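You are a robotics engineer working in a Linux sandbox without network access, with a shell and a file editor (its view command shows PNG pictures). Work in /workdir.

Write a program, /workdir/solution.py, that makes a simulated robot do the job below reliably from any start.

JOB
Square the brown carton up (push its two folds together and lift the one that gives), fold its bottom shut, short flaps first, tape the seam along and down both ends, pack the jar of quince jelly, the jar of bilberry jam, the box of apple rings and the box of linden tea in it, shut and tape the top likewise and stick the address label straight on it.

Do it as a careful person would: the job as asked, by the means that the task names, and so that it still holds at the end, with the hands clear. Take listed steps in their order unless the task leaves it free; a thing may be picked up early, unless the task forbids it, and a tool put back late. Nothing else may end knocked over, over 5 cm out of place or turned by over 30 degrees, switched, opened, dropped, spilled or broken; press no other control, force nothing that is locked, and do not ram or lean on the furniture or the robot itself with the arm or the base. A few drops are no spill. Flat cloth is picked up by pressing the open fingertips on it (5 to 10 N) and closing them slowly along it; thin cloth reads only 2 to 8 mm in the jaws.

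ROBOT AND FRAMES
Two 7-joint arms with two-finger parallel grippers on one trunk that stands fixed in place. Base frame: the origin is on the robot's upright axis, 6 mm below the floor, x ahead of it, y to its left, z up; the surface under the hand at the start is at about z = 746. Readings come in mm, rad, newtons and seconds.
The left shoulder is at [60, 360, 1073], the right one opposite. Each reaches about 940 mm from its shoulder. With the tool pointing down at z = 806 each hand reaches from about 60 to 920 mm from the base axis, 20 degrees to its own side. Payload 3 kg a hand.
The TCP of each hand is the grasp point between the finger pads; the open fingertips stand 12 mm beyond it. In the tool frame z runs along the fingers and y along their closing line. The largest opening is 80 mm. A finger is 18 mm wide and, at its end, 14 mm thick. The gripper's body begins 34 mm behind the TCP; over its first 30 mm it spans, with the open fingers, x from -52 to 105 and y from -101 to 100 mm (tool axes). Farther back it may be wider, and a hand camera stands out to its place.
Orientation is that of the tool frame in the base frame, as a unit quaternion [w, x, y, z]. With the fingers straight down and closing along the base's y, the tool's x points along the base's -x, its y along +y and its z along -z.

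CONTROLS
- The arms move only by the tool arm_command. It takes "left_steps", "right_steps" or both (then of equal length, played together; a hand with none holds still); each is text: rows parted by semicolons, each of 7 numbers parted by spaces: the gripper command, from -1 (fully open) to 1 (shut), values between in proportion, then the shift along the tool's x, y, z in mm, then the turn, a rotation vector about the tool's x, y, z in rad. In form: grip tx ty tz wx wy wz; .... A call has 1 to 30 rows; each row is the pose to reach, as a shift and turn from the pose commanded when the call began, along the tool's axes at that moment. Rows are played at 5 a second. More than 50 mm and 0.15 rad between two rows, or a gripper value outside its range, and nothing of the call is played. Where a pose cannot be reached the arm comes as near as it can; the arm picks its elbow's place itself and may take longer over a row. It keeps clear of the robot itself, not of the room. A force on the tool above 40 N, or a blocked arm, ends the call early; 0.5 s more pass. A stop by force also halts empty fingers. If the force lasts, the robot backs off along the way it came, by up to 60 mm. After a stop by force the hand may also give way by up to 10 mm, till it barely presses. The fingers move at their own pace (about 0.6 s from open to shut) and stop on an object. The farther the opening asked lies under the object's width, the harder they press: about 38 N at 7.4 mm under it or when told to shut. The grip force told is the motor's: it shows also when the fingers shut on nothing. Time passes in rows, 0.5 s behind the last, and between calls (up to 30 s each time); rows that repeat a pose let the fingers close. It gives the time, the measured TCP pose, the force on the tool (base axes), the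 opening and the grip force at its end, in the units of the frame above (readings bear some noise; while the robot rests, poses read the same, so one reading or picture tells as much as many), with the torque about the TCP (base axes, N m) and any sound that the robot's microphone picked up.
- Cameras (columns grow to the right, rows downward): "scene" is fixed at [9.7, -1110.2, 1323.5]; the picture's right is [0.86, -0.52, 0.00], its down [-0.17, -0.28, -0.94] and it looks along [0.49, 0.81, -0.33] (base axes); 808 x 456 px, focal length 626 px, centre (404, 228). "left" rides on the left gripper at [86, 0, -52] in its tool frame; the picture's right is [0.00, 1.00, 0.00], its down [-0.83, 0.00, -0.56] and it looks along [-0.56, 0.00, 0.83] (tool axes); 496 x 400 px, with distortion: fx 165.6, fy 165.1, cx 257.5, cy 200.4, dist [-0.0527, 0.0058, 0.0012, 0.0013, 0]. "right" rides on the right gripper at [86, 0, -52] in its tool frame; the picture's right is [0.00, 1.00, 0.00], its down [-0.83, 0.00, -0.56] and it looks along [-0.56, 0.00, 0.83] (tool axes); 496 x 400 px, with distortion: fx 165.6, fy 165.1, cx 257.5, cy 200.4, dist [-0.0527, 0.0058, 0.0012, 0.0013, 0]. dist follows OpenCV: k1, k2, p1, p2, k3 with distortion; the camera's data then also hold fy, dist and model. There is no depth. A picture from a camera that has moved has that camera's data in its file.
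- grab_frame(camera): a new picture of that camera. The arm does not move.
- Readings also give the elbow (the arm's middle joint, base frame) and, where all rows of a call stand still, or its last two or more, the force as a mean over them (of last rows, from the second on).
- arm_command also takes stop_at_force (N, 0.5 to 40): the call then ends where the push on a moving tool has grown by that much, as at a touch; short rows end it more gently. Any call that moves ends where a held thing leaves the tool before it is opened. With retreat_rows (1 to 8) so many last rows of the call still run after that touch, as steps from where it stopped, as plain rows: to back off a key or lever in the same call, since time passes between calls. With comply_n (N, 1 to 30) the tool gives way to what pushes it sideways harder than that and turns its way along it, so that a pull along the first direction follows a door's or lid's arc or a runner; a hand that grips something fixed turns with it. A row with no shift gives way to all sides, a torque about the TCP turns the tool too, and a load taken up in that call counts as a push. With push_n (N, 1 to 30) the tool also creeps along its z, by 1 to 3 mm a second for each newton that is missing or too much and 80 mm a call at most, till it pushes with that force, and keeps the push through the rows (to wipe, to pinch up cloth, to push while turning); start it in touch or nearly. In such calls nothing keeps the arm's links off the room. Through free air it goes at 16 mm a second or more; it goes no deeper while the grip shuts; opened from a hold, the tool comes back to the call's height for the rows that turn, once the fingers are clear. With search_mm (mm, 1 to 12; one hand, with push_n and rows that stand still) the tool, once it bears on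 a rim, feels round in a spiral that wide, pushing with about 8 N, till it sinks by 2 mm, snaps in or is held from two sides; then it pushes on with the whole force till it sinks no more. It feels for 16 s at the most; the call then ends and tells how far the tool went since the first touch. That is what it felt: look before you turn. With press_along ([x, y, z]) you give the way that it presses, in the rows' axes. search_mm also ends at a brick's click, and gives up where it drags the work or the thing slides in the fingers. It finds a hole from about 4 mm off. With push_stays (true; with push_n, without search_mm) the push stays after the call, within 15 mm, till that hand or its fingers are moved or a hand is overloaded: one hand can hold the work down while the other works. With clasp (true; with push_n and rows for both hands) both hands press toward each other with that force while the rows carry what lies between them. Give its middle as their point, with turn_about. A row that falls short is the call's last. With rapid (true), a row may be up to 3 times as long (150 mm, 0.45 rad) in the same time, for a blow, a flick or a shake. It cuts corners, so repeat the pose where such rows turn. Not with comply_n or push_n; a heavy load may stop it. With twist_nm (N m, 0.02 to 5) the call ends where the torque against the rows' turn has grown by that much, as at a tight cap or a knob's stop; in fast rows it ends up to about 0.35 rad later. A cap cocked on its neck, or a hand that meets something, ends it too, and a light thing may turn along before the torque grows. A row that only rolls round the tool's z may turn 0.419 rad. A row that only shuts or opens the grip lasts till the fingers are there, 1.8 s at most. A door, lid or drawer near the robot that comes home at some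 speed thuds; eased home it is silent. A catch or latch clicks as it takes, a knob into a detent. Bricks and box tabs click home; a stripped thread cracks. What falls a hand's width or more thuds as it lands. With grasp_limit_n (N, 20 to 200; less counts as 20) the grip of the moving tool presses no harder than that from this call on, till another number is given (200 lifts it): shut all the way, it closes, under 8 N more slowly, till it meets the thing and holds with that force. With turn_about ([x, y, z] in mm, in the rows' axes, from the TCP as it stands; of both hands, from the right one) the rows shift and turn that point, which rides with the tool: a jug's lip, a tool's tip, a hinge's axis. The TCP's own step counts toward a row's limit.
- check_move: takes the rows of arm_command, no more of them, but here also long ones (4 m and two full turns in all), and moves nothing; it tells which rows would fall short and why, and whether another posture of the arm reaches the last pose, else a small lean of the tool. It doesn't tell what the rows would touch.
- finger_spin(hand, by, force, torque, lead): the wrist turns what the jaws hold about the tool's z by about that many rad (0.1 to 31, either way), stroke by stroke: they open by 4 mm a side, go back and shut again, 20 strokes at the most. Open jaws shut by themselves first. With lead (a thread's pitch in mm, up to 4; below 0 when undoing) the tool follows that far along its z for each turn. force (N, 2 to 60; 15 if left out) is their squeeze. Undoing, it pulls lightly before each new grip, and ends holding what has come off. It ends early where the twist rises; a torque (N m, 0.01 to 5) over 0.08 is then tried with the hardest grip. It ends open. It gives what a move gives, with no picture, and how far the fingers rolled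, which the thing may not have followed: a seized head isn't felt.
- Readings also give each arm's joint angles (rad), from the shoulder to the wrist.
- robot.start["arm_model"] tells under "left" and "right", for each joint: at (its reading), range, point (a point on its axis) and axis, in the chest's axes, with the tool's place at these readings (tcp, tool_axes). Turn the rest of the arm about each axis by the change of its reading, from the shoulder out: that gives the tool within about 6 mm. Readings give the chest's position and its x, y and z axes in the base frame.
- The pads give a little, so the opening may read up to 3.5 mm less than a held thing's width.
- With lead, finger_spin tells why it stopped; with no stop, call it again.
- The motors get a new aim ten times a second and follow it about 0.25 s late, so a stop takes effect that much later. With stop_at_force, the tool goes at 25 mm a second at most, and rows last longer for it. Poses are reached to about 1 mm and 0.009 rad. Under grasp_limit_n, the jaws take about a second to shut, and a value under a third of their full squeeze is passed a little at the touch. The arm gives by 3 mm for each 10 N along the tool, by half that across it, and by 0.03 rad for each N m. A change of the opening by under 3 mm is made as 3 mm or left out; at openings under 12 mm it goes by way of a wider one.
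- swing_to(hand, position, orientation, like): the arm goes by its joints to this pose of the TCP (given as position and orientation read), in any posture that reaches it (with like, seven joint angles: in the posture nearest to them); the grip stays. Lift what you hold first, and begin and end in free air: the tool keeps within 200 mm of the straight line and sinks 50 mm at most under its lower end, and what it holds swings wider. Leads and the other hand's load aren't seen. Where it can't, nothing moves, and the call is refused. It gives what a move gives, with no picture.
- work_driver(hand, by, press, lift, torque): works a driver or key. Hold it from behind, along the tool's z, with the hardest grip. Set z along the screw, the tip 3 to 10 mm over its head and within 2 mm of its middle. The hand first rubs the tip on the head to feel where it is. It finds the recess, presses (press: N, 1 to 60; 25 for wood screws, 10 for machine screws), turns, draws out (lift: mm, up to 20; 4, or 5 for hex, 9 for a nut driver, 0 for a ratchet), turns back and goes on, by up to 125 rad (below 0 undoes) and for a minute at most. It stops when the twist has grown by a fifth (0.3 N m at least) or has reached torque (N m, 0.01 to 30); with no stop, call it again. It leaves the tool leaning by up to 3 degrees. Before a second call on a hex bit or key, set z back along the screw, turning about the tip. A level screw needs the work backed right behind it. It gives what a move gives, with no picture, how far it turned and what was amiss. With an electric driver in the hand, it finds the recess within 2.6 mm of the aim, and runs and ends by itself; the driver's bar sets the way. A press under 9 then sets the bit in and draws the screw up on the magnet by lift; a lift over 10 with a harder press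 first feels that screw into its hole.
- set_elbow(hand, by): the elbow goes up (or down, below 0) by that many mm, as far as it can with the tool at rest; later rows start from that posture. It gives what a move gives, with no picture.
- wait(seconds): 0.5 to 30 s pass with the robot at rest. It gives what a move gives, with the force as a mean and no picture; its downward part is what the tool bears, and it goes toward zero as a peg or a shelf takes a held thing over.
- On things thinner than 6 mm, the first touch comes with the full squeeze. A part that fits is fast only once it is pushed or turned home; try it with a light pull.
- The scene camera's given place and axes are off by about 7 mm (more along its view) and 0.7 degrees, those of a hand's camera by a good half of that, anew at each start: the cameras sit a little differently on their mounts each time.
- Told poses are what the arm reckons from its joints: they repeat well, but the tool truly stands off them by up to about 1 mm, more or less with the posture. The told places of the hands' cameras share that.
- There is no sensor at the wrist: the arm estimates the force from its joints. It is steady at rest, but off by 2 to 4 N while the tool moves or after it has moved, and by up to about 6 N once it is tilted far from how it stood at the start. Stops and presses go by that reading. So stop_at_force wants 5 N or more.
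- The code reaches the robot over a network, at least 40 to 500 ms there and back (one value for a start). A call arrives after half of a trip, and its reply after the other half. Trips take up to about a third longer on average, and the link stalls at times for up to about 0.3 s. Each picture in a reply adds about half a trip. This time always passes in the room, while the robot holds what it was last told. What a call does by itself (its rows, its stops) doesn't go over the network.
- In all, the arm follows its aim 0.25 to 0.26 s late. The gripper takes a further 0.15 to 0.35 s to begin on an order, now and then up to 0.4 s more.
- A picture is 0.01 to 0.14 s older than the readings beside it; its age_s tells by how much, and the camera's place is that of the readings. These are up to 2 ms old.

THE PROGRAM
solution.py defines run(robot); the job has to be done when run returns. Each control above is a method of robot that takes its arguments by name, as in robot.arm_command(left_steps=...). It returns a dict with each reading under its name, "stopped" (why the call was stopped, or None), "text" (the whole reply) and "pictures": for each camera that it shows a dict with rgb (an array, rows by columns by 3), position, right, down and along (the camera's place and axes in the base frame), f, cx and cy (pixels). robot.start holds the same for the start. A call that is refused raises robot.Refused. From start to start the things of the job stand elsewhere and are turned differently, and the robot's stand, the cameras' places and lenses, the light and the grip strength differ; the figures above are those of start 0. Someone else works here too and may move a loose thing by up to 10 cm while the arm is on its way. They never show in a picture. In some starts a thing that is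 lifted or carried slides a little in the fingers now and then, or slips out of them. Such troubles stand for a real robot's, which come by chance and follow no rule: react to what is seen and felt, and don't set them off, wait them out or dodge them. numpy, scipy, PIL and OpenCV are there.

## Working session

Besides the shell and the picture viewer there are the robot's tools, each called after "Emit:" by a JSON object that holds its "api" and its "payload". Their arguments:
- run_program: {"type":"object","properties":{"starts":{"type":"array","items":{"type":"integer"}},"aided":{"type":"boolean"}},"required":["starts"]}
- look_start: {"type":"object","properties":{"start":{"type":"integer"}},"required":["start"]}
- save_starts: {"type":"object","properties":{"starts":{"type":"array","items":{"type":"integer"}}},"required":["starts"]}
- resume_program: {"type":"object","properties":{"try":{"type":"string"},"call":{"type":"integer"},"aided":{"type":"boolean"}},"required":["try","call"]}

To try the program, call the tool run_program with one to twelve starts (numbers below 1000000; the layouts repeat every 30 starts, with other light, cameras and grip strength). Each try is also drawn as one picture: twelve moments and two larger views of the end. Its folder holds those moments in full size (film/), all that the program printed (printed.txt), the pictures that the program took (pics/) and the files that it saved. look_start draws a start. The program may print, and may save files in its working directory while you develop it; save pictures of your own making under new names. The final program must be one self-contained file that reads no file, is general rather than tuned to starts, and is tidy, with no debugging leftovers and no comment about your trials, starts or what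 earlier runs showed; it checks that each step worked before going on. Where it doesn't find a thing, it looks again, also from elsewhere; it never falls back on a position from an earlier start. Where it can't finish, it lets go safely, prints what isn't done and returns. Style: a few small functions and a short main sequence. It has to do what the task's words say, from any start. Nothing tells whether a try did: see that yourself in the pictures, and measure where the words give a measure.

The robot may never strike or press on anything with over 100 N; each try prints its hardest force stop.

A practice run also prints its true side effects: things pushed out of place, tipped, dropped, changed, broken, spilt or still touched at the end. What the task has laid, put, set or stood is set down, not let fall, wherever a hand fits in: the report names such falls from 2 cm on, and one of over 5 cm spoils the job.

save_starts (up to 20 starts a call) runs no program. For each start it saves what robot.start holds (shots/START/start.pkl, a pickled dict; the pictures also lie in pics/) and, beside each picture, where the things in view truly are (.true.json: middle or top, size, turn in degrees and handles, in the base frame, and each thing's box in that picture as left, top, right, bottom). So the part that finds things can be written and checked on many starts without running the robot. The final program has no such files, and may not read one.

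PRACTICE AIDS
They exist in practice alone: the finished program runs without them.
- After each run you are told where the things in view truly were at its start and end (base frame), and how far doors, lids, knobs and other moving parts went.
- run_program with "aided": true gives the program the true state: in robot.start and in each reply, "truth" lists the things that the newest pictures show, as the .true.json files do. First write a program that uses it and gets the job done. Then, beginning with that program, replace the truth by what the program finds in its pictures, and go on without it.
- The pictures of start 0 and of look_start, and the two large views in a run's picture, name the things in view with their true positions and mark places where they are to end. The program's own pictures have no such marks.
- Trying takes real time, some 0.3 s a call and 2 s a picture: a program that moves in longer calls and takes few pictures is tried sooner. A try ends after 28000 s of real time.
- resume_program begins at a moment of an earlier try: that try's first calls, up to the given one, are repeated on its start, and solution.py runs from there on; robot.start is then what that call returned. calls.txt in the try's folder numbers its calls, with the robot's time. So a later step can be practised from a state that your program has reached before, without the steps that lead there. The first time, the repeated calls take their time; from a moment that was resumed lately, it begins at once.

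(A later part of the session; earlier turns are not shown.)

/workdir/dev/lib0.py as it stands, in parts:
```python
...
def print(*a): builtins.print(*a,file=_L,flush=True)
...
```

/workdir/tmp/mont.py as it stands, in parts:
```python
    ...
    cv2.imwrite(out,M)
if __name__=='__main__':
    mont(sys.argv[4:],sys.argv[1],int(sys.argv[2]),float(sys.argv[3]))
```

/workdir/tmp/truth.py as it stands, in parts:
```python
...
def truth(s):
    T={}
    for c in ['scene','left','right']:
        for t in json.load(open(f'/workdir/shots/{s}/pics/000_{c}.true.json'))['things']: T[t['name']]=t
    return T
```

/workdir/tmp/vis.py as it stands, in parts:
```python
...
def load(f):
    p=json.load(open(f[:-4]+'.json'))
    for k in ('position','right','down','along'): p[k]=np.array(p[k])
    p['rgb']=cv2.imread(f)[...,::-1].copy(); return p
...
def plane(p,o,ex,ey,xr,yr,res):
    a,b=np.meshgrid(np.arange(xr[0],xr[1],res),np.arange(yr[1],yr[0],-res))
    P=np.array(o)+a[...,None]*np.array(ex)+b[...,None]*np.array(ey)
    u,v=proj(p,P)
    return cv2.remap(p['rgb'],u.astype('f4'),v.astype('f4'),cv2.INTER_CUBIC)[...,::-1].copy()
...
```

```bash
cd /workdir && for f in e2 e3 e6 e12 e13 e14; do echo "#### $f"; cat dev/$f.py; done
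```

```text
#### e2
def run(robot):
    b = Bot(robot)
    zt = b.truth['jar of bilberry jam']['foot_top_z'][0]
    ci = b.truth['brown carton inside']
    R = rot(Z, ci['yaw'] + 90); u, v = R[:, 0], R[:, 1]   # u: toward top, v: left
    c = A(*ci['top'][:2], zt) + 44.5 * u
    RL = lambda t: R @ rot(X, -t) @ tool(-Z, Y)
    RR = R @ rot(X, 12) @ tool(-Z, -Y)
    tip = A(-9, 0, 12)
    def at(Rr, y, z): return pose(c + v * y + Z * z - Rr @ tip, Rr)
    b.move(left=[at(RL(0), 135, 100), at(RL(0), 135, 2)], right=[at(RR, -300, 100), at(RR, -300, 5)], lg=50, rg=50)
    b.look('left'); b.look('right')
    b.move(left=at(RL(0), 120, 2))
    b.move(right=at(RR, -270, 5), stop_at_force=10, v=10)
    b.state()
    y0 = (b.meas('right')[:3, 3] + RR @ tip - c) @ v
    print('y0', y0)
    b.move(right=at(RR, y0 + 4, 5), left=b.cmd['left'], v=10, hold=2); b.state('right')
    r = 166; cy = y0 + r + 4
    def arc(t): return at(RR, cy - r * np.cos(np.radians(t)), -1 + r * np.sin(np.radians(t)) - t / 9)
    t0 = 2
    for t1 in (6, 12, 20, 45, 70, 90):
        ts = np.linspace(t0, t1, 6)[1:]
        b.move(right=[arc(t) for t in ts], left=[at(RL(t / 3), 120, 2 + 18 * np.sin(np.radians(t / 3))) for t in ts], tag=f'arc {t1}', hold=2); t0 = t1
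        b.state()
    b.move(right=b.by('right', -v * 40), v=30); b.state()
    b.call('wait', seconds=5); b.state()
#### e3
sd = lambda t: np.sin(np.radians(t)); cd = lambda t: np.cos(np.radians(t))
def run(robot):
    b = Bot(robot)
    zt = 733
    R = rot(Z, 2); u, v = R[:, 0], R[:, 1]
    c = A(555, 140, zt)
    def at(Rr, x, y, z, tip=A(0, 0, 12)): return pose(c + u * x + v * y + Z * z - Rr @ tip, Rr)
    H0 = R @ rot(X, -80) @ DOWN
    H = lambda a: R @ rot(Z, a) @ rot(X, -80) @ tool(-Z, -Y)
    b.move(left=[at(H0, -50, 200, 190), at(H(0), -100, 160, 110)], lg=0); b.look('left')
    def flap(t, r=50): return at(H(t * 0.7), -46.5 - r * cd(t) - 4 * sd(t), 120 - r * sd(t) + 4 * cd(t), 100)
    for t1 in (20, 45, 90):
        b.move(left=[flap(t) for t in np.linspace(-10, t1, 5)], v=60, hold=1); b.state()
        b.move(left=[flap(t) for t in np.linspace(t1, -10, 4)[1:]], v=60); b.state()
    b.call('wait', seconds=10); b.state()
    b.move(left=[flap(t) for t in np.linspace(-10, 115, 7)], v=60, hold=1); b.state()
    b.move(left=[flap(t) for t in np.linspace(115, 10, 5)[1:]], v=60); b.state()
    b.move(right=b.by('right', A(0, -100, 40)), v=40); b.state()
#### e6
def run(robot):
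    b = Bot(robot); zt = 733
    B = box_frame(b, ('scene', 'left'))
    yaw = np.degrees(np.arctan2(B[1, 0], B[0, 0])) - 90
    c = B[:3, 3].copy()
    def hands(c, yaw, roll, half):
        R = rot(Z, yaw) @ rot(Y, roll)
        return dict(left=at(R @ tool(-Y, Z), c + R @ Y * half), right=at(R @ tool(Y, Z), c - R @ Y * half))
    def path(l): return {h: [x[h] for x in l] for h in ('left', 'right')}
    c[2] = zt + 105
    b.move(left=b.by('left', A(0, 60, 60)), right=b.by('right', A(0, -20, 20)), lg=80, rg=80)
    b.move(**path([hands(c + Z * 60, yaw, -45, 160), hands(c, yaw, -45, 150)])); b.state()
    b.move(**hands(c, yaw, -45, 124), v=20, hold=2); b.state()
    b.move(**hands(c, yaw, -45, 120), v=20, hold=2); b.state()
    d = A(540, 60, zt + 180)
    b.move(**path([hands(A(*c[:2], zt + 180), yaw, -45, 120), hands(d, 0, 45, 120)]), v=100, hold=2); B = box_frame(b)
    d[2] = zt + 136
    b.move(**hands(d, 0, 45, 120), v=50, hold=2); b.state()
    b.move(**hands(d, 0, 45, 160), v=50, hold=2); box_frame(b)
#### e12
def run(robot):
    b = Bot(robot); zt = 733
    fr = lambda: frame(b) @ pose([0, 0, 0], rot(Z, 90))
    C = fr()
    RL = rot(Y, 22) @ DOWN
    L = lambda a, z, x=5, f=0: C @ at(RL, A(x, a, z), A(-9, f, 12))
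    def edge(s, t, dz): return L(s * (122 - 86 * sd(t)), -4 + 87 * cd(t) + 4 * sd(t) - dz)
    RR = rot(X, 80) @ tool(-Z, Y)
    R = lambda a, z: C @ at(RR, A(-87, a, z), A(-9, 0, 12))
    b.move(left=b.by('left', A(0, 50, 150)), right=b.by('right', A(0, -60, 100)))
    b.move(left=[edge(1, 0, -60), edge(-1, 0, -60), edge(-1, 0, -8)], lg=0, right=R(-300, 60))
    b.move(left=edge(-1, 0, 3), v=20, hold=1)
    b.move(left=[edge(-1, t, 3 - min(t, 40) / 30) for t in range(10, 91, 10)] + [edge(-1, 90, 8)], v=40, hold=2); b.state('left')
    b.move(left=[edge(-1, t, 0) for t in (90, 75, 60, 45, 35)] + [L(20, 110)], v=80); b.move(lg=80, hold=1)
    C = fr(); b.look('left')
    fl = lambda t, r: (120 - r * sd(t) + 4 * cd(t), -4 + r * cd(t) + 4 * sd(t))
    def both(t): return dict(left=L(*fl(t, 78), f=42), right=R(-fl(min(t + 5, 88), 30)[0] + 5, fl(min(t + 5, 88), 30)[1]))
    b.move(left=both(30)['left'], right=[R(-150, 50), R(-100, 50)])
    b.move(**path([both(t) for t in (30, 45, 60)]), v=40, hold=2); b.state('right')
    b.move(**path([both(t) for t in (75, 92)]), v=40, hold=2); b.state('left'); b.look('scene')
    P = pose([-87, -110, 72], RR)
    hinge = lambda t, d=0: C @ pose([-85, d, 0], rot(Y, t)) @ pose([85, 0, 0], np.eye(3)) @ P
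    b.move(right=hinge(0), v=80); b.state('right'); b.move(rg=0, hold=2); b.state('right')
    for t in (10, 25, 45):
        b.move(right=hinge(t), w=20, hold=2); b.state('right')
    b.move(left=[L(0, 30, 12), L(0, 120, 20), L(100, 150, 20)], v=80); b.state('left')
    b.move(right=[hinge(55), hinge(65), hinge(72)], w=20, hold=2); b.state('left')
    b.move(right=[hinge(55), hinge(38)], w=30); b.move(rg=30, hold=2); b.move(right=hinge(38, -100)); C = fr(); b.look('left')
    b.move(right=pose([500, -330, 1000], DOWN))
    G = pose([87, 0, 74], tool(-Z, Y)); up = lambda T, h: pose(T[:3, 3] + Z * h, T[:3, :3])
    b.move(left=[up(C @ G, 50), C @ G], lg=50); b.move(lg=0, hold=2)
    C = pose([500, 30, C[2, 3]], rot(Z, 90))
    b.move(left=C @ G, v=80, hold=2); b.move(lg=50, hold=1); b.move(left=up(C @ G, 40)); b.move(lg=0); b.state()
    E = lambda t, dz: C @ at(tool(-Z, Y), A(87 - 86 * sd(t), 0, 86.5 * cd(t) + 4 * sd(t) - dz))
    b.move(left=E(0, 4), v=20, hold=2)
    for ts in ((5, 10), (20, 30, 40), (55, 70, 85)):
        b.move(left=[E(t, 4 - min(t, 40) / 20) for t in ts], v=40, hold=2); b.state('left')
    b.move(left=[E(t, 0) for t in (75, 60, 45)] + [E(90, -100)], v=80, hold=2); C = frame(b)
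    b.move(lg=80, hold=2); b.look('left')
    for z in (30, 12, 4, -2):
        b.move(left=C @ at(DOWN, A(0, 0, z)), v=25, hold=2); b.state('left')
    b.look('scene')
#### e13
def run(robot):
    b = Bot(robot); zt = 733
    fr = lambda: frame(b) @ pose([0, 0, 0], rot(Z, 90))
    C = fr(); C[2, 3] = 920.5
    RR = rot(X, 80) @ tool(-Z, Y)
    P = pose([-87, -110, 72], RR)
    F = {'right': np.eye(4), 'left': pose([0, 0, 0], rot(Z, 180))}
    hinge = lambda h, t, d=0, z=0: C @ F[h] @ pose([-85, d, z], rot(Y, t)) @ pose([85, 0, 0], np.eye(3)) @ P
    b.move(left=[hinge('left', 0, -120, 60), hinge('left', 0, -60), hinge('left', 0)], lg=50); b.move(lg=0, hold=2); b.state('left')
    for t in (15, 35, 68):
        b.move(left=hinge('left', t), w=20, hold=2); b.state('left')
    b.move(**path([{h: hinge(h, t) for h in S} for t in (55, 36)]), w=30); b.move(lg=30, rg=30, hold=1)
    b.move(**{h: hinge(h, 36, -60) for h in S}); C = fr(); C[2, 3] = 920.5
    RV = rot(X, 15) @ tool(-Z, -Y)
    def press(h, t, dz=0, r=66): return C @ F[h] @ at(RV, A(-85 + r * sd(t) - 4 * cd(t), -85, r * cd(t) + 4 * sd(t) - dz), A(9, 19, 12))
    b.move(**path([{h: hinge(h, 0, -80, 60) for h in S}, {h: press(h, 15, -70) for h in S}]))
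    b.move(**path([{h: press(h, t) for h in S} for t in (15, 30, 45, 55)]), v=50, hold=2); b.state('left')
    b.move(**path([{h: press(h, t) for h in S} for t in (70, 80, 90)]), v=30, hold=2); b.state('left')
    b.move(**{h: press(h, 90, 6) for h in S}, v=15, hold=2); b.state()
    C0 = C; C1 = pose([510, 0, C[2, 3]], rot(Z, 90)); l = []
    for t in np.linspace(0, 1, 10)[1:]:
        C = between(C0, C1, t); l.append({h: press(h, 90, 6) for h in S})
    b.move(**path(l), w=30, hold=2); frame(b)
    b.move(left=press('left', 90, 9), right=press('right', 90, -120), v=80, hold=2); b.state('right')
    G = pose(b.truth['blue tape gun']['centre'], rot(Z, b.truth['blue tape gun']['yaw']))
    T = G @ pose([-45, -16.5, 2], DOWN)
    up = lambda T, h: pose(T[:3, 3] + Z * h, T[:3, :3])
    b.move(right=[pose([560, -200, 1050], tool(-Z, -Y)), up(T, 200), up(T, 60)], rg=50); b.move(right=T, v=80, hold=2)
    b.move(rg=0, hold=2); b.move(right=up(T, 280), v=150, hold=1); frame(b)
#### e14
def run(robot):
    b = Bot(robot); zt = 733
    C = frame(b) @ pose([0, 0, 0], rot(Z, 90)); C[2, 3] = 920.5
    F = {'right': np.eye(4), 'left': pose([0, 0, 0], rot(Z, 180))}
    RV = rot(X, 15) @ tool(-Z, -Y)
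    def press(h, t, dz=0, r=68): return C @ F[h] @ at(RV, A(-85 + r * sd(t) - 4 * cd(t), -85, r * cd(t) + 4 * sd(t) - dz), A(9, -12, 12))
    b.move(**path([{h: press(h, t) for h in S} for t in (15, 30, 45, 55)]), v=50, hold=2, lg=0, rg=0); b.state('left')
    b.move(**path([{h: press(h, t) for h in S} for t in (70, 80, 90)]), v=25, hold=2); b.state('left')
    b.move(**{h: press(h, 90, 6) for h in S}, v=15, hold=2); b.state()
    C0 = C; C1 = pose([510, 0, C[2, 3]], rot(Z, 90)); l = []
    for t in np.linspace(0, 1, 10)[1:]:
        C = between(C0, C1, t); l.append({h: press(h, 90, 6) for h in S})
    b.move(**path(l), w=30, hold=2); frame(b)
    b.move(**path([{h: press(h, t) for h in S} for t in (90, 70, 50, 30)] + [{h: press(h, 30, -70) for h in S}]), v=80); C = frame(b)
    b.move(right=[pose([560, -200, 1080], tool(-Z, -Y)), pose([560, -400, 1000], DOWN)], lg=80, left=C @ at(DOWN, A(-70, 0, 100))); b.look('right'); b.look('left')
    for z in (30, 12, 4, -2):
        b.move(left=C @ at(DOWN, A(-70, 0, z)), v=25, hold=2); b.state('left')
    G = pose(b.truth['blue tape gun']['centre'], rot(Z, b.truth['blue tape gun']['yaw'])); print(b.truth['blue tape gun'])
    T = G @ pose([-45, -16.5, 2], DOWN)
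    up = lambda T, h: pose(T[:3, 3] + Z * h, T[:3, :3])
    b.move(right=[up(T, 60)], rg=50); b.move(right=T, v=80, hold=2)
    b.move(rg=0, hold=2); b.move(right=up(T, 320), v=150, hold=1); frame(b)
```

```bash
cd /workdir && for f in e15 e16 e17 e18 e19 e20 e21 e22; do echo "#### $f"; cat dev/$f.py; done; cat tmp/vis.py tmp/truth.py tmp/cal.py
```

```text
#### e15
def run(robot):
    b = Bot(robot); zt = 733
    grip = pose([-45, -16.5, 2], DOWN)
    roller = (inv(grip) @ A(142.5, -51.5, 0, 1))[:3]
    def gun(x, z, al): return at(rot(Y, al) @ rot(X, 90) @ DOWN, A(509.6 + x, 0.6, 924.5 + z), roller)
    def see():
        b.state(); print([t for n, t in b.truth_now.items() if 'tape' in n])
    b.move(right=[gun(160, 100, 100) @ pose([0, 0, -150], np.eye(3)), gun(160, 60, 100), gun(150, -50, 100)], hold=2); see()
    b.move(right=gun(125, -50, 100), stop_at_force=6, v=15)
    x = (b.meas('right') @ [*roller, 1])[0] - 509.6; print('x', x)
    b.move(right=gun(x - 2, -50, 100), v=15, hold=4); see()
    b.move(right=gun(x - 2, -25, 100), v=20, hold=2); see()
    b.move(right=gun(x - 2, 0, 100), v=20, hold=2); see()
    b.move(right=[gun(x - 11 + 9 * cd(t), 9 * sd(t), 100 - t / 9) for t in (22, 45, 68, 90)], v=20, hold=2); see()
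    b.move(right=gun(70, 9, 90), v=25, hold=2); see(); b.look('left')
#### e16
def run(robot):
    b = Bot(robot); zt = 733
    grip = pose([-45, -16.5, 2], DOWN)
    roller = (inv(grip) @ A(142.5, -51.5, 0, 1))[:3]
    O = A(509.6, 0.6, 924.5)
    def gun(x, z, al): return at(rot(Y, al) @ rot(X, 90) @ DOWN, O + A(x, 0, z), roller)
    def see(c='left'):
        b.state(c); print([(t['centre'], t['foot_top_z']) for n, t in b.truth_now.items() if 'tape' in n])
    b.move(right=gun(70, 5, 90), v=25, hold=2)
    H = lambda z: at(rot(X, -40) @ tool(-Z, Y), O + A(0, 62, z), A(9, 0, 12))
    b.move(left=[b.by('left', A(0, 0, 40)), b.by('left', A(0, 150, 60)), H(30)]); b.move(left=H(-9), v=25, hold=2); see()
    for x, al in ((40, 90), (0, 80), (-50, 60), (-110, 45)):
        b.move(right=gun(x, 5, al), v=25, hold=2); see('scene')
    b.move(right=[gun(-124 - 5 * sd(t), 5 * cd(t), 45 - t / 4.5) for t in (0, 22, 45, 68, 90)], v=20, hold=2); see('scene')
    for z in (-25, -55):
        b.move(right=gun(-127, z, 25), v=20, hold=2); see('scene')
    for al in (35, 45, 55, 65):
        b.move(right=gun(-127 - max(0, al - 45) * .35, -55, al), v=20, w=15, hold=2); see('scene')
    b.move(right=gun(-160, -55, 65), v=20, hold=2)
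    b.move(right=gun(-190, 40, 65), v=50, hold=2); see('scene')
#### e17
def run(robot):
    b = Bot(robot); zt = 733
    grip = pose([-45, -16.5, 2], DOWN)
    roller = (inv(grip) @ A(142.5, -51.5, 0, 1))[:3]
    O = A(509.6, 0.6, 924.5)
    def gun(x, z, al): return at(rot(Y, al) @ rot(X, 90) @ DOWN, O + A(x, 0, z), roller)
    def see(c='left'):
        b.state(c); print([(t['centre'], t['foot_top_z']) for n, t in b.truth_now.items() if 'tape' in n], (b.meas('right') @ [*roller, 1])[:3] - O)
    b.move(right=[gun(-120, 6, 40), gun(-128, 5, 30), gun(-134, -2, 20), gun(-135, -11, 12)], v=20, w=20, hold=2); see('scene')
    for z in (-12, -30, -55):
        b.move(right=gun(-130, z, 12), v=20, hold=2); see('scene')
    for al in (25, 35, 45, 55, 65):
        b.move(right=gun(-132 - max(0, al - 45) * .4, -55, al), v=20, w=15, hold=2); see('scene')
    b.move(right=gun(-160, -55, 65), v=20, hold=2)
    b.move(right=gun(-190, 40, 65), v=50, hold=2); see('scene')
    b.move(right=b.by('right', A(0, -200, 60)), left=b.by('left', A(0, 0, 80)), v=80, hold=2); see('scene')
    b.move(left=campose(O + A(-210, 0, 90), O + A(-110, 0, -10), X)); see()
    b.move(left=campose(O + A(0, 0, 160), O + A(0, 0, -10), X)); see()
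#### e18
def run(robot):
    b = Bot(robot); zt = 733
    grip = pose([-45, -16.5, 2], DOWN)
    roller = (inv(grip) @ A(142.5, -51.5, 0, 1))[:3]
    O = A(509.6, 0.6, 924.5)
    def gun(x, z, al): return at(rot(Y, al) @ rot(X, 90) @ DOWN, O + A(x, 0, z), roller)
    up = lambda T, h: pose(T[:3, 3] + Z * h, T[:3, :3])
    T = pose([664, -372, 762], rot(Z, 12)) @ grip
    b.move(left=b.by('left', A(0, 100, 100)))
    b.move(right=[gun(50, 60, 65), up(T, 320), up(T, 20)]); b.move(right=up(T, 0), v=25, hold=1); b.move(rg=50, hold=2); b.move(right=up(T, 250))
    b.move(left=campose(O + A(-210, 0, 110), O + A(-110, 0, -10), X)); b.look('left')
    b.move(left=campose(O + A(0, 0, 160), O + A(0, 0, -10), X)); b.look('left')
    C = frame(b); C[2, 3] = 920.5; C = C @ pose([0, 0, 0], rot(Z, 180))
    F = {'right': np.eye(4), 'left': pose([0, 0, 0], rot(Z, 180))}
    RV = rot(X, 15) @ tool(-Z, -Y)
    def press(h, t, dz=0, r=68): return C @ F[h] @ at(RV, A(-85 + r * sd(t) - 4 * cd(t), -85, r * cd(t) + 4 * sd(t) - dz), A(9, -12, 12))
    b.move(left=press('left', 90, -60), lg=0, rg=0); b.move(right=press('right', 90, -60))
    b.move(**{h: press(h, 90, -10) for h in S}); b.move(**{h: press(h, 90, 4) for h in S}, v=20, hold=2)
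    C0 = C; C1 = pose([510, 0, C[2, 3]], rot(Z, 90)); l = []
    for t in np.linspace(0, 1, 10)[1:]:
        C = between(C0, C1, t); l.append({h: press(h, 90, 4) for h in S})
    b.move(**path(l), w=30, hold=2); b.move(**{h: press(h, 90, -60) for h in S}); C = frame(b)
    c = C[:3, 3]
    def hands(z, roll, half): return {h: at(rot(Y, roll) @ tool(-s * Y, Z), A(c[0], c[1] + s * half, zt + z)) for h, s in S.items()}
    b.move(**path([hands(300, -180, 190), hands(116, -180, 170), hands(116, -180, 135)]), lg=80, rg=80); b.state()
    b.move(**hands(116, -180, 120), v=20, hold=2); b.state()
    b.move(**path([hands(165, r, 120) for r in (-180, -135, -90)]), v=100, hold=1); b.state()
    b.move(**path([hands(165, r, 120) for r in (-45, 0)] + [hands(90, 0, 120)]), v=100, hold=1); box_frame(b)
    b.move(**hands(74, 0, 120), v=25, hold=2); b.state()
    b.move(**path([hands(74, 0, 170), hands(300, 0, 190)]), v=100, hold=2); box_frame(b)
    b.move(**{h: pose([510, s * 250, zt + 330], DOWN) for h, s in S.items()}); box_frame(b); b.look('left'); b.look('right')
#### e19
def run(robot):
    b = Bot(robot); zt = 733
    b.swing('left', pose([480, 200, 1050], DOWN), [0.3, 0, 0, 2.2, 0, 0.95, 0.3])
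    C = frame(b); C[2, 3] = 920.5; C = C @ pose([0, 0, 0], rot(Z, 90))
    F = {'right': np.eye(4), 'left': pose([0, 0, 0], rot(Z, 180))}
    RV = rot(X, 15) @ tool(-Z, -Y)
    def press(h, t, dz=0, r=68): return C @ F[h] @ at(RV, A(-85 + r * sd(t) - 4 * cd(t), -85, r * cd(t) + 4 * sd(t) - dz), A(9, -12, 12))
    b.move(left=press('left', 90, -60), lg=0, rg=0); b.move(right=press('right', 90, -60))
    b.move(**{h: press(h, 90, -10) for h in S}); b.move(**{h: press(h, 90, 4) for h in S}, v=20, hold=2)
    C0 = C; C1 = pose([510, 0, C[2, 3]], rot(Z, 0)); l = []
    for t in np.linspace(0, 1, 10)[1:]:
        C = between(C0, C1, t); l.append({h: press(h, 90, 4) for h in S})
    b.move(**path(l), w=30, hold=2); b.move(**{h: press(h, 90, -60) for h in S}); C = frame(b)
    c = C[:3, 3]
    def hands(z, roll, half): return {h: at(rot(Y, roll) @ tool(-s * Y, Z), A(c[0], c[1] + s * half, zt + z)) for h, s in S.items()}
    b.move(**path([hands(300, -180, 190), hands(116, -180, 170), hands(116, -180, 135)]), lg=80, rg=80); b.state()
    b.move(**hands(116, -180, 120), v=20, hold=2); b.state()
    b.move(**path([hands(165, r, 120) for r in (-180, -135, -90)]), v=100, hold=1); b.state()
    b.move(**path([hands(165, r, 120) for r in (-45, 0)] + [hands(90, 0, 120)]), v=100, hold=1); box_frame(b)
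    b.move(**hands(74, 0, 120), v=25, hold=2); b.state()
    b.move(**path([hands(74, 0, 170), hands(300, 0, 190)]), v=100, hold=2); box_frame(b)
    b.move(**{h: pose([510, s * 250, zt + 330], DOWN) for h, s in S.items()}); box_frame(b); b.look('left'); b.look('right')
#### e20
def run(robot):
    b = Bot(robot); zt = 733
    up = lambda T, h: pose(T[:3, 3] + Z * h, T[:3, :3])
    def fr(cam):
        B = box_frame(b, ('scene',))
        R = np.column_stack([B[:3, 1], B[:3, 0], -B[:3, 2]])
        return pose(B[:3, 3] - R[:, 2] * 46.5, R)      # floor of short flaps
    def pick(h, name, grip, R):
        b.look(h); t = b.truth[name]
        T = pose([*t['centre'][:2], zt + grip], R)
        b.move(**{h: [up(T, 230), up(T, 60)], h[0] + 'g': 80}); b.move(**{h: T}, v=80)
        b.move(**{h[0] + 'g': 0}, hold=3, grasp_limit_n=20); return T
    def tell(h):
        b.state(h); print([(n.split()[2], t['centre'], t['yaw'], t['tilt']) for n, t in b.truth_now.items() if n[:3] in ('box', 'jar') and abs(t['centre'][1]) < 130])
    for h, name in (('left', 'jar of quince jelly'), ('right', 'jar of bilberry jam')):
        s = -S[h]; g = h[0] + 'g'
        T = pick(h, name, 57, rot(Z, {'left': 0, 'right': 100}[h]) @ DOWN); b.move(**{h: up(T, 230)}); C = fr(h)
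        R = rot(X, 18 * s) @ rot(Y, -4) @ DOWN
        T = C @ pose([29, 31 * s, 57 * cd(18.4) + 26 * sd(18.4) - 1], R)
        b.move(**{h: [up(T, 200)]}, hold=1); tell(h)
        b.move(**{h: [up(T, 100)]}, v=50); b.move(**{h: [up(T, 10)]}, v=50); b.move(**{h: T}, v=20, hold=1); tell(h)
        b.move(**{g: 80}, hold=2); tell(h)
        b.move(**{h: up(T, 200)}, v=120); tell(h)
        b.move(**{h: pose([510, S[h] * 300, zt + 300], DOWN)})
    T = pick('left', 'box of linden tea', 30, rot(Y, -13) @ rot(Z, -97) @ DOWN); b.move(left=[up(T, 10), b.by('left', A(-100, 0, 10)), b.by('left', A(-100, 0, 0))], v=80); b.move(lg=80, hold=1); b.move(left=b.by('left', A(0, 0, 230)))
    for h, name, hh, z0 in (('right', 'box of apple rings', 40, -4), ('left', 'box of linden tea', 36, 36)):
        g = h[0] + 'g'
        b.look(h); yaw = (b.truth[name]['yaw'] + 180 + 120 * S[h]) % 180 - 90 - 120 * S[h]
        T = pick(h, name, hh - 5, rot(Z, yaw) @ rot(Y, -8) @ DOWN); b.move(**{h: up(T, 230)}); C = fr(h)
        T = C @ pose([-33, 0, z0 + hh - 5], rot(Z, 180) @ rot(Y, -8) @ DOWN)
        b.move(**{h: [up(T, 215)]}, hold=1); tell(h)
        b.move(**{h: [up(T, 100)]}, v=50); b.move(**{h: [up(T, 10)]}, v=50); b.move(**{h: T}, v=20, hold=1)
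        b.move(**{g: 66}, hold=2); b.move(**{h: up(T, 215)}, v=120); tell(h)
        b.move(**{h: [pose([510, S[h] * 150, zt + 300], rot(Z, -S[h] * 90) @ DOWN), pose([510, S[h] * 300, zt + 300], DOWN)]})
    fr('left')
#### e21
def run(robot):
    b = Bot(robot); zt = 733
    def tell(h):
        b.look(h); t = b.truth_now.get('box of linden tea'); print(t and (A(*t['centre']) - b.meas(h)[:3, 3], t['yaw'], t['tilt']))
    tell('left')
    for i in range(4):
        b.move(left=b.by('left', A(0, 0, 55)), hold=1); tell('left')
    for i in range(3):
        b.move(left=b.by('left', A(0, -50, 0)), hold=1); tell('left')
#### e22
def run(robot):
    b = Bot(robot); out = []
    def down(s, x, y, z, yaw, lean=0):
        R = rot(Z, -s * yaw)
        return campose(A(x, s * y, z), A(x, s * y, z) + R @ A(sd(lean), 0, -cd(lean)), R @ X)
    for v in ((500, 190, 1150, 0, 25), (400, 200, 1150, 0, -10), (500, 450, 1150, 0, 15), (560, 420, 1150, 90, 10), (640, 330, 1150, 170, 15), (600, 230, 1150, 90, 30)):
        b.move(**{h: down(s, *v) for h, s in S.items()}, v=240)
        for h in S: b.look(h)
    json.dump(b.truth, open('truth.json', 'w'))
import json,cv2,numpy as np
def load(f):
    p=json.load(open(f[:-4]+'.json'))
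    for k in ('position','right','down','along'): p[k]=np.array(p[k])
    p['rgb']=cv2.imread(f)[...,::-1].copy(); return p
def proj(p,P):
    d=P-p['position']; x=d@p['right'];y=d@p['down'];z=d@p['along']
    ok=z>1; z=np.where(ok,z,1)
    x=x/z;y=y/z
    if 'dist' in p:
        k1,k2,p1,p2,k3=p['dist'];r2=x*x+y*y; ok&=r2<5
        f=1+k1*r2+k2*r2*r2
        x,y=x*f+2*p1*x*y+p2*(r2+2*x*x),y*f+p1*(r2+2*y*y)+2*p2*x*y
    u=p['cx']+p['f']*x;v=p['cy']+p.get('fy',p['f'])*y
    return np.where(ok,u,-1),np.where(ok,v,-1)
def plane(p,o,ex,ey,xr,yr,res):
    a,b=np.meshgrid(np.arange(xr[0],xr[1],res),np.arange(yr[1],yr[0],-res))
    P=np.array(o)+a[...,None]*np.array(ex)+b[...,None]*np.array(ey)
    u,v=proj(p,P)
    return cv2.remap(p['rgb'],u.astype('f4'),v.astype('f4'),cv2.INTER_CUBIC)[...,::-1].copy()
def grid(im,xr,yr,res,step=10):
    for x in range(int(np.ceil(xr[0]/step))*step,xr[1],step):
        c=int((x-xr[0])/res)
        if x%(2*step)==0: cv2.putText(im,str(x),(c-10,12),0,0.4,(0,255,255),1)
        for y in range(int(np.ceil(yr[0]/step))*step,yr[1],step):
            r=int((yr[1]-y)/res); cv2.circle(im,(c,r),1,(0,255,255),-1)
            if y%(2*step)==0: cv2.putText(im,str(y),(2,r+4),0,0.4,(0,255,255),1)
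    return im
def gam(im,g=0.5): return (255*(im/255.)**g).astype('u1')
import json,pickle,numpy as np
def truth(s):
    T={}
    for c in ['scene','left','right']:
        for t in json.load(open(f'/workdir/shots/{s}/pics/000_{c}.true.json'))['things']: T[t['name']]=t
    return T
import sys,glob,json,cv2,time,numpy as np
from scipy.spatial.transform import Rotation as Rot
from scipy.optimize import least_squares
from vis import *
np.set_printoptions(precision=2,suppress=True,linewidth=200)
def feats(p):
    g=cv2.resize(cv2.cvtColor(p['rgb'],cv2.COLOR_RGB2GRAY),None,fx=2,fy=2,interpolation=cv2.INTER_CUBIC)
    m=np.full(g.shape,255,'u1'); m[660:]=0; m[490:,150:430]=0; m[490:,610:900]=0
    k,d=cv2.SIFT_create(0,3,0.012,10,1.6,True).detectAndCompute(g,m)
    uv=(np.array([x.pt for x in k])-.5)/2
    K=np.array([[p['f'],0,p['cx']+OFF],[0,p['fy'],p['cy']+OFF],[0,0,1]])
    r=cv2.undistortPointsIter(uv[:,None],K,np.array(p['dist']),None,None,(3,50,1e-9))[:,0] if hasattr(cv2,'undistortPointsIter') else cv2.undistortPoints(uv[:,None],K,np.array(p['dist']),criteria=(3,50,1e-9))[:,0]
    r=np.c_[r,np.ones(len(r))]; r/=np.linalg.norm(r,axis=1)[:,None]
    return r,np.sqrt(d/d.sum(1)[:,None])
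OFF=float(sys.argv[1])
for D in sys.argv[2:]:
    t0=time.time()
    fs=[f for f in sorted(glob.glob(D+'/pics/*.png')) if 'scene' not in f]
    V=[load(f) for f in fs]; H=np.array([int('right' in f) for f in fs])
    F=[feats(p) for p in V]
    R=np.array([np.column_stack([p['right'],p['down'],p['along']]) for p in V]); P=np.array([p['position'] for p in V])
    M=[]
    for i in range(len(V)):
        for j in range(i):
            a,b=F[i][0]@R[i].T,F[j][0]@R[j].T; t=P[j]-P[i]
            if np.linalg.norm(t)<40: continue
            n=np.cross(t,a); n/=np.linalg.norm(n,axis=1)[:,None]
            s=F[i][1]@F[j][1].T*(np.abs(n@b.T)<.05)
            k=s.argmax(1); ok=(s.argmax(0)[k]==np.arange(len(k)))&(s.max(1)>.92)&(1-s.max(1)<.6*(1-np.sort(s,1)[:,-2]))
            M+=[(i,j,F[i][0][u],F[j][0][k[u]]) for u in np.flatnonzero(ok)]
    i,j,a,b=map(np.array,zip(*M))
    def res(x,sel):
        x=x.reshape(2,6); Rr=R@Rot.from_rotvec(x[H,3:]/600).as_matrix(); Pp=P+np.einsum('nij,nj->ni',R,x[H,:3])
        u=np.einsum('nij,nj->ni',Rr[i],a); v=np.einsum('nij,nj->ni',Rr[j],b); t=Pp[j]-Pp[i]
        e=(np.cross(u,v)*t).sum(1)/np.hypot(np.linalg.norm(np.cross(t,u),axis=1),np.linalg.norm(np.cross(t,v),axis=1))
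        return np.r_[e[sel]*600,x.ravel()/4]
    for sel in (np.ones(len(i),bool),H[i]==H[j],(i+j)%3==0):
        x=np.zeros(12)
        for f in (5,1.5): x=least_squares(res,x,args=(sel,),loss='cauchy',f_scale=f).x
        e=res(x,sel)
        print(D[-8:],sel.sum(),(abs(e)<3).sum(),np.median(abs(e)).round(2),x,round(time.time()-t0,1))
```

```bash
cd /workdir && cat tmp/kin.py show.py; for f in e4 e5; do echo "#### $f"; cat dev/$f.py; done; ls runs/034_start0 runs/034_start0/pics; du -sh runs shots; df -h /workdir | tail -1
```

```text
import numpy as np, pickle
from scipy.spatial.transform import Rotation as Rot
from scipy.optimize import minimize
np.set_printoptions(precision=2, suppress=True, linewidth=200)
A = lambda *v: np.array(v, float)
X, Y, Z = np.eye(3)
def unit(v): v = np.asarray(v, float); return v / np.linalg.norm(v)
def rot(axis, deg): return Rot.from_rotvec(unit(axis) * np.radians(deg)).as_matrix()
def tool(z, x):
    z = unit(z); x = unit(np.asarray(x, float) - z * (z @ np.asarray(x, float)))
    return np.column_stack([x, np.cross(z, x), z])
DOWN = tool(-Z, -X)
def pose(p, R):
    T = np.eye(4); T[:3, :3] = R; T[:3, 3] = p; return T
def at(R, p, tip=A(0, 0, 12)): return pose(p - R @ tip, R)
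M = pickle.load(open('/workdir/shots/5/start.pkl', 'rb'))['arm_model']
RNG = np.array(M['left']['range'])
def rod(a, t):
    K = np.array([[0, -a[2], a[1]], [a[2], 0, -a[0]], [-a[1], a[0], 0]]); return np.eye(3) + np.sin(t) * K + (1 - np.cos(t)) * K @ K
def fk(h, q):
    m = M[h]; R = np.eye(3); t = A(0, 0, 1073.1); P = []; Ax = []
    for a, p, q0, qi in zip(m['axis'], m['point'], m['at'], q):
        a = unit(a); p = A(*p); P.append(R @ p + t); Ax.append(R @ a)
        r = rod(a, qi - q0); t = t + R @ (p - r @ p); R = R @ r
    T = pose(R @ m['tcp'] + t, R @ np.array(m['tool_axes']).T)
    P = np.array(P); Ax = np.array(Ax)
    return T, P, np.vstack([np.cross(Ax, T[:3, 3] - P).T / 300, Ax.T])
def ik(h, T, q, n=60, centre=0.0):
    q = np.array(q, float)
    for i in range(n):
        F, P, J = fk(h, q)
        e = np.r_[(T[:3, 3] - F[:3, 3]) / 300, Rot.from_matrix(T[:3, :3] @ F[:3, :3].T).as_rotvec()]
        if np.linalg.norm(e) < 1e-4 and not centre: break
        Jp = J.T @ np.linalg.inv(J @ J.T + 1e-3 * np.eye(6))
        push = np.exp(-(q - RNG[:, 0]) / .2) - np.exp(-(RNG[:, 1] - q) / .2)
        d = Jp @ e + (np.eye(7) - np.linalg.pinv(J) @ J) @ push * (centre if i < n - 8 else 0)
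        q = np.clip(q + d / max(1, np.abs(d).max() / .3), *RNG.T)
    return q, np.linalg.norm(e)
def margin(q): return np.minimum(q - RNG[:, 0], RNG[:, 1] - q)
HOME = A(0.3, 0, 0, 2.2, 0, 0.95, 0.3)
def track(h, Ts, q=HOME, centre=0.05):
    out = []
    for T in Ts:
        F = fk(h, q)[0]; w = Rot.from_matrix(F[:3, :3].T @ T[:3, :3]).as_rotvec()
        for t in np.linspace(0, 1, 7)[1:]:
            q, e = ik(h, pose(F[:3, 3] + t * (T[:3, 3] - F[:3, 3]), F[:3, :3] @ Rot.from_rotvec(w * t).as_matrix()), q, 14, centre)
        out.append((q, e))
    return out
def show(name, h, Ts, q=HOME):
    for q, e in track(h, Ts if isinstance(Ts, list) else [Ts], q):
        P = fk(h, q)[1]
        print(name, h[0], 'e%.3f' % e, 'm%.2f@%d' % (margin(q).min(), margin(q).argmin() + 1), q, 'elb', P[3].round(), 'wr', P[5].round())
    return q
#!/usr/bin/env python3
"""show.py [run-index-from-end] cols scale pattern...   montage of pictures of a run"""
import sys,glob,cv2,numpy as np,os
runs=sorted(glob.glob('/workdir/runs/*'),key=lambda r:int(os.path.basename(r).split('_')[0]))
a=sys.argv[1]
D=runs[int(a)] if a.startswith('-') else [r for r in runs if int(os.path.basename(r).split('_')[0])==int(a)][0]
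cols=int(sys.argv[2]); H=int(sys.argv[3])
allf=sorted(glob.glob(D+'/pics/*.png'),key=lambda f:int(os.path.basename(f).split('_')[0]))
fs=[]
for p in sys.argv[4:]:
    if ':' in p and p.split(':')[0] in('scene','left','right','all'):
        c,*sl=p.split(':'); l=[f for f in allf if (c=='all' or c in os.path.basename(f)) and '/000_' not in f]
        fs+= [l[int(i)] for i in sl[0].split(',') if -len(l)<=int(i)<len(l)] if len(sl)==1 else l[slice(*[int(x) if x else None for x in sl])]
    else: fs+=sorted(glob.glob(D+'/pics/'+p+'*.png')) or sorted(glob.glob(D+'/'+p+'*.[pj][np]g'))
ims=[]
crop=os.environ.get('CROP')
for f in fs:
    im=cv2.imread(f)
    if crop and ('scene' in f or os.environ.get('ALL')):
        x0,y0,x1,y1=map(int,crop.split(','));im=im[y0:y1,x0:x1]
    s=H/im.shape[0]
    im=cv2.resize(im,(round(im.shape[1]*s),H),interpolation=cv2.INTER_AREA if s<1 else cv2.INTER_CUBIC)
    im=(255*(im/255.)**float(os.environ.get('G',0.75))).astype('u1')
    cv2.putText(im,os.path.basename(f)[:-4],(5,15),0,0.5,(0,0,255),1); ims.append(im)
rows=[np.hstack(ims[i:i+cols]) for i in range(0,len(ims),cols)]
W=max(r.shape[1] for r in rows)
cv2.imwrite('/workdir/tmp/m.png',np.vstack([np.pad(r,((0,0),(0,W-r.shape[1]),(0,0))) for r in rows]))
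#### e4
def run(robot):
    b = Bot(robot)
    t = b.truth['blue tape gun']; zt = t['foot_top_z'][0]
    G = pose(t['centre'], rot(Z, t['yaw']))
    grip = pose([-45, -16.5, 2], DOWN)
    T = G @ grip
    up = lambda T, h: pose(T[:3, 3] + Z * h, T[:3, :3])
    b.move(right=up(T, 60), rg=50); b.move(right=T, v=80, hold=2); b.look('right')
    b.move(rg=0, hold=2); b.move(right=up(T, 100), v=80, hold=3); b.look('right'); print(b.truth_now.get('blue tape gun'))
    roller = (inv(grip) @ A(142.5, -51.5, 0, 1))[:3]
    def gun(x, z, al): return at(rot(Y, al) @ rot(X, 90) @ DOWN, A(x, -60, zt + z), roller)
    b.move(right=up(T, 280))
    b.move(right=gun(590, 60, 80), left=campose(A(520, 130, zt + 110), A(520, -60, zt + 20), Z), hold=3)
    b.look('right'); print(b.truth_now.get('blue tape gun')); b.look('left')
    b.move(right=gun(590, 15, 80), stop_at_force=8); b.look('left')
    z = (b.meas('right') @ [*roller, 1])[2] - zt; print('z', z)
    b.move(right=gun(590, z - 4, 80), v=20, hold=3)
    for x in (570, 530, 480):
        b.move(right=gun(x, z - 4, 80), v=30, hold=3); b.look('left'); print(b.truth_now.get('blue tape gun'))
    b.look('right')
    b.move(right=gun(450, z + 20, 80), v=30, hold=3); b.look('left')
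    for al in (110, 125, 140):
        b.move(right=gun(450, z + 30, al), v=30, hold=3); b.look('left')
    b.move(right=gun(420, z + 40, 140), v=30, hold=3); b.look('left'); b.look('right'); print(list(b.truth_now))
#### e5
def run(robot):
    b = Bot(robot); zt = 737
    grip = pose([-45, -16.5, 2], DOWN)
    roller = (inv(grip) @ A(142.5, -51.5, 0, 1))[:3]
    def gun(x, z, al, y=-60): return at(rot(Y, al) @ rot(X, 90) @ DOWN, A(x, y, zt + z), roller)
    b.move(left=campose(A(520, 200, zt + 160), A(520, 0, zt + 20), Z))
    for al, y, dz in ((45, -150, 6), (60, -80, 10), (100, 0, 10)):
        b.move(right=gun(590, 45, al, y))
        b.move(right=gun(590, 24 - dz, al, y), v=20, hold=8)
        b.move(right=gun(540, 24 - dz, al, y), v=20, hold=3)
        b.move(right=gun(470, 24 - dz, al, y), v=40, hold=3)
        b.move(right=gun(460, 60, al, y), v=30, hold=3); b.look('left'); b.look('scene')
runs/034_start0:
calls.txt
film
film.png
log.txt
pics
printed.txt
solution.py
truth.json

runs/034_start0/pics:
000_left.json
000_left.png
000_right.json
000_right.png
000_scene.json
000_scene.png
002_left.json
002_left.png
003_right.json
003_right.png
005_left.json
005_left.png
006_right.json
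006_right.png
009_left.json
009_left.png
010_right.json
010_right.png
012_left.json
012_left.png
013_right.json
013_right.png
016_left.json
016_left.png
017_right.json
017_right.png
019_left.json
019_left.png
020_right.json
020_right.png
266M	runs
97M	shots
/dev/vda        252G  1.8G   80G   3% /
```

View /workdir/start0/pics/000_scene.png

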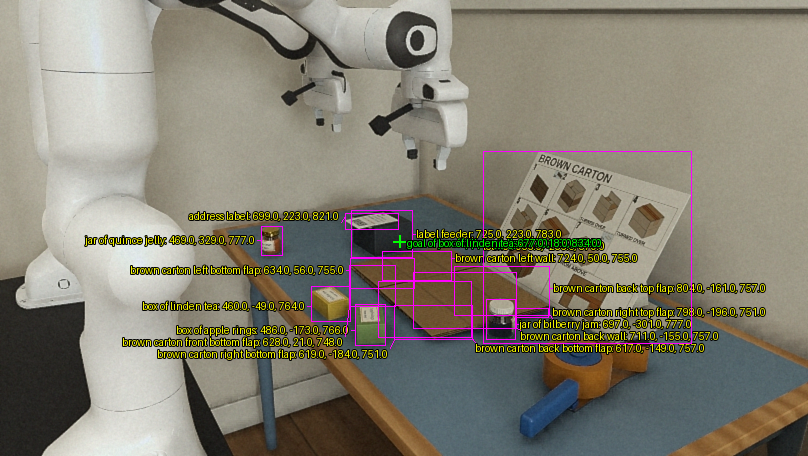

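```bash
cd /workdir/tmp && python3 -c "
from truth import *
T=truth(0)
for n,t in T.items(): print(json.dumps(t)[:330])
print(json.load(open('/workdir/shots/0/pics/000_scene.true.json')).keys())
" ; python3 -c "import matplotlib; print(matplotlib.__version__)"
```

```text
{"name": "jar of quince jelly", "centre": [469.0, 329.0, 777.0], "size": [52.0, 52.0, 62.0], "yaw": -66.0, "tilt": 0, "foot_top_z": [746.0, 808.0], "box": [503, 61, 522, 90]}
{"name": "brown carton inside", "top": [677.0, 18.0, 834.0], "size": [228.0, 158.0], "yaw": -94.0}
{"name": "jar of bilberry jam", "centre": [697.0, -301.0, 777.0], "size": [52.0, 52.0, 62.0], "yaw": 77.0, "tilt": 0, "foot_top_z": [746.0, 808.0], "box": [194, 166, 220, 195]}
{"name": "box of apple rings", "centre": [486.0, -173.0, 766.0], "size": [52.0, 85.0, 40.0], "yaw": 155.0, "tilt": 0, "foot_top_z": [746.0, 786.0], "box": [234, 39, 294, 99]}
{"name": "box of linden tea", "centre": [460.0, -49.0, 764.0], "size": [48.0, 75.0, 36.0], "yaw": 3.0, "tilt": 0, "foot_top_z": [746.0, 782.0], "box": [309, 31, 369, 75]}
{"name": "address label", "centre": [699.0, 223.0, 821.0], "size": [76.0, 114.0, 0.0], "yaw": -88.0, "tilt": 0, "foot_top_z": [820.0, 822.0], "box": [407, 168, 466, 212]}
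{"name": "label feeder", "centre": [725.0, 223.0, 783.0], "size": [120.0, 118.0, 75.0], "yaw": -88.0, "tilt": 0, "foot_top_z": [746.0, 821.0], "box": [378, 168, 464, 221]}
{"name": "brown carton back bottom flap", "centre": [617.0, -149.0, 757.0], "handles": [[580.0, -185.0, 757.0]], "moves": "turns", "axis": [-0.07, -1.0, 0.0], "pivot": [660.0, -151.0, 757.0], "now": 0.0, "shut_open": [90.0, 0.0], "box": [218, 119, 331, 167]}
{"name": "brown carton right bottom flap", "centre": [619.0, -184.0, 751.0], "handles": [[586.0, -154.0, 750.0]], "moves": "turns", "axis": [0.07, 1.0, -0.03], "pivot": [662.0, -187.0, 751.0], "now": -0.0, "shut_open": [90.0, 0.0]}
{"name": "brown carton back wall", "centre": [711.0, -155.0, 757.0], "moves": "turns", "axis": [-1.0, 0.07, 0.0], "pivot": [703.0, -274.0, 756.0], "now": 178.0, "shut_open": [90.0, 0.0], "box": [219, 159, 321, 201]}
{"name": "brown carton left bottom flap", "centre": [634.0, 56.0, 755.0], "handles": [[598.0, 31.0, 755.0]], "moves": "turns", "axis": [-0.07, -1.0, 0.03], "pivot": [677.0, 53.0, 755.0], "now": 0.0, "shut_open": [90.0, 0.0], "box": [321, 130, 402, 172]}
{"name": "brown carton back top flap", "centre": [804.0, -161.0, 757.0], "handles": [[839.0, -163.0, 757.0]], "moves": "turns", "axis": [0.07, 1.0, 0.0], "pivot": [761.0, -158.0, 757.0], "now": 0.0, "shut_open": [90.0, 0.0], "box": [222, 197, 309, 224]}
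{"name": "brown carton right top flap", "centre": [798.0, -196.0, 751.0], "handles": [[833.0, -198.0, 751.0]], "moves": "turns", "axis": [-0.07, -1.0, 0.03], "pivot": [755.0, -193.0, 751.0], "now": -0.0, "shut_open": [90.0, 0.0]}
{"name": "brown carton front bottom flap", "centre": [628.0, 21.0, 748.0], "handles": [[596.0, 62.0, 748.0]], "moves": "turns", "axis": [0.07, 1.0, 0.0], "pivot": [671.0, 18.0, 748.0], "now": 0.0, "shut_open": [90.0, 0.0], "box": [299, 125, 402, 166]}
{"name": "brown carton left wall", "centre": [724.0, 50.0, 755.0], "moves": "turns", "axis": [-1.0, 0.07, 0.0], "pivot": [718.0, -35.0, 756.0], "now": 2.0, "shut_open": [90.0, 0.0], "box": [310, 167, 385, 202]}
{"name": "leaflet", "centre": [953.0, -236.0, 879.0], "size": [420.0, 193.0, 265.0], "yaw": -93.0, "tilt": 0, "foot_top_z": [746.0, 1011.0], "box": [151, 219, 323, 344]}
dict_keys(['time_s', 'things'])Traceback (most recent call last):
  File "<string>", line 1, in <module>
    import matplotlib; print(matplotlib.__version__)
    ^^^^^^^^^^^^^^^^^
ModuleNotFoundError: No module named 'matplotlib'
```

```bash
cd /workdir/tmp && cat > lay.py <<'EOF'
from truth import *
from vis import *
def rect(c,sz,yaw):
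    a=np.radians(yaw);R=np.array([[np.cos(a),-np.sin(a)],[np.sin(a),np.cos(a)]])
    return np.array([c[:2]+R@np.array([sx*sz[0]/2,sy*sz[1]/2]) for sx,sy in((1,1),(1,-1),(-1,-1),(-1,1))])
def layout(s):
    T=truth(s); zt=T['label feeder']['foot_top_z'][0] if 'label feeder' in T else T['leaflet']['foot_top_z'][0]
    ci=T['brown carton inside']; a=np.radians(ci['yaw']+90); u=np.array([np.cos(a),np.sin(a)]); v=np.array([-u[1],u[0]])
    c=np.array(ci['top'][:2])+44.5*u-85*v
    return T,zt,c,ci['yaw']+90
if __name__=='__main__':
  ims=[]
  for s in range(30):
    T,zt,c,yaw=layout(s)
    res=4.5; xr=(-750,750); yr=(150,1150)
    im=None
    for cam in('scene','left','right'):
        p=load(f'/workdir/shots/{s}/pics/000_{cam}.png')
        w=plane(p,(0,0,zt),(0,-1,0),(1,0,0),xr,yr,res).astype(int)
        m=(w[...,0]>w[...,2]*1.1+3)
        im=m if im is None else im|m
    im=np.where(im[...,None],np.array([230,210,190],'u1'),np.array([255,255,255],'u1'))
    px=lambda P:np.array([((-p[1]-xr[0])/res,(yr[1]-p[0])/res) for p in P]).round().astype('i4')
    cv2.fillPoly(im,[px(rect(c,(274,410),yaw))],(60,110,160))
    a=np.radians(yaw);cv2.circle(im,tuple(px([c+185*np.array([-np.sin(a),np.cos(a)])])[0].tolist()),3,(255,255,255),-1)
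    for n,t in T.items():
        if 'size' in t and 'centre' in t and 'carton' not in n:
            col={'jar':(0,0,200),'box':(0,160,0),'lab':(0,0,0),'add':(200,200,200),'lea':(128,128,128),'blu':(200,60,0)}[n[:3]]
            cv2.fillPoly(im,[px(rect(np.array(t['centre']),t['size'],t['yaw']))],col)
    cv2.drawMarker(im,tuple(px([(500,0)])[0].tolist()),(255,0,255),0,8)
    cv2.putText(im,str(s),(3,16),0,0.6,(0,0,0),2); im[-1]=0; im[:,-1]=0
    ims.append(im)
  cv2.imwrite('m.png',np.vstack([np.hstack(ims[i:i+5]) for i in range(0,30,5)]))
EOF
python3 lay.py
```

```text
Traceback (most recent call last):
  File "/workdir/tmp/lay.py", line 14, in <module>
    T,zt,c,yaw=layout(s)
               ~~~~~~^^^
  File "/workdir/tmp/lay.py", line 7, in layout
    T=truth(s); zt=T['label feeder']['foot_top_z'][0] if 'label feeder' in T else T['leaflet']['foot_top_z'][0]
                                                                                  ~^^^^^^^^^^^
KeyError: 'leaflet'
```

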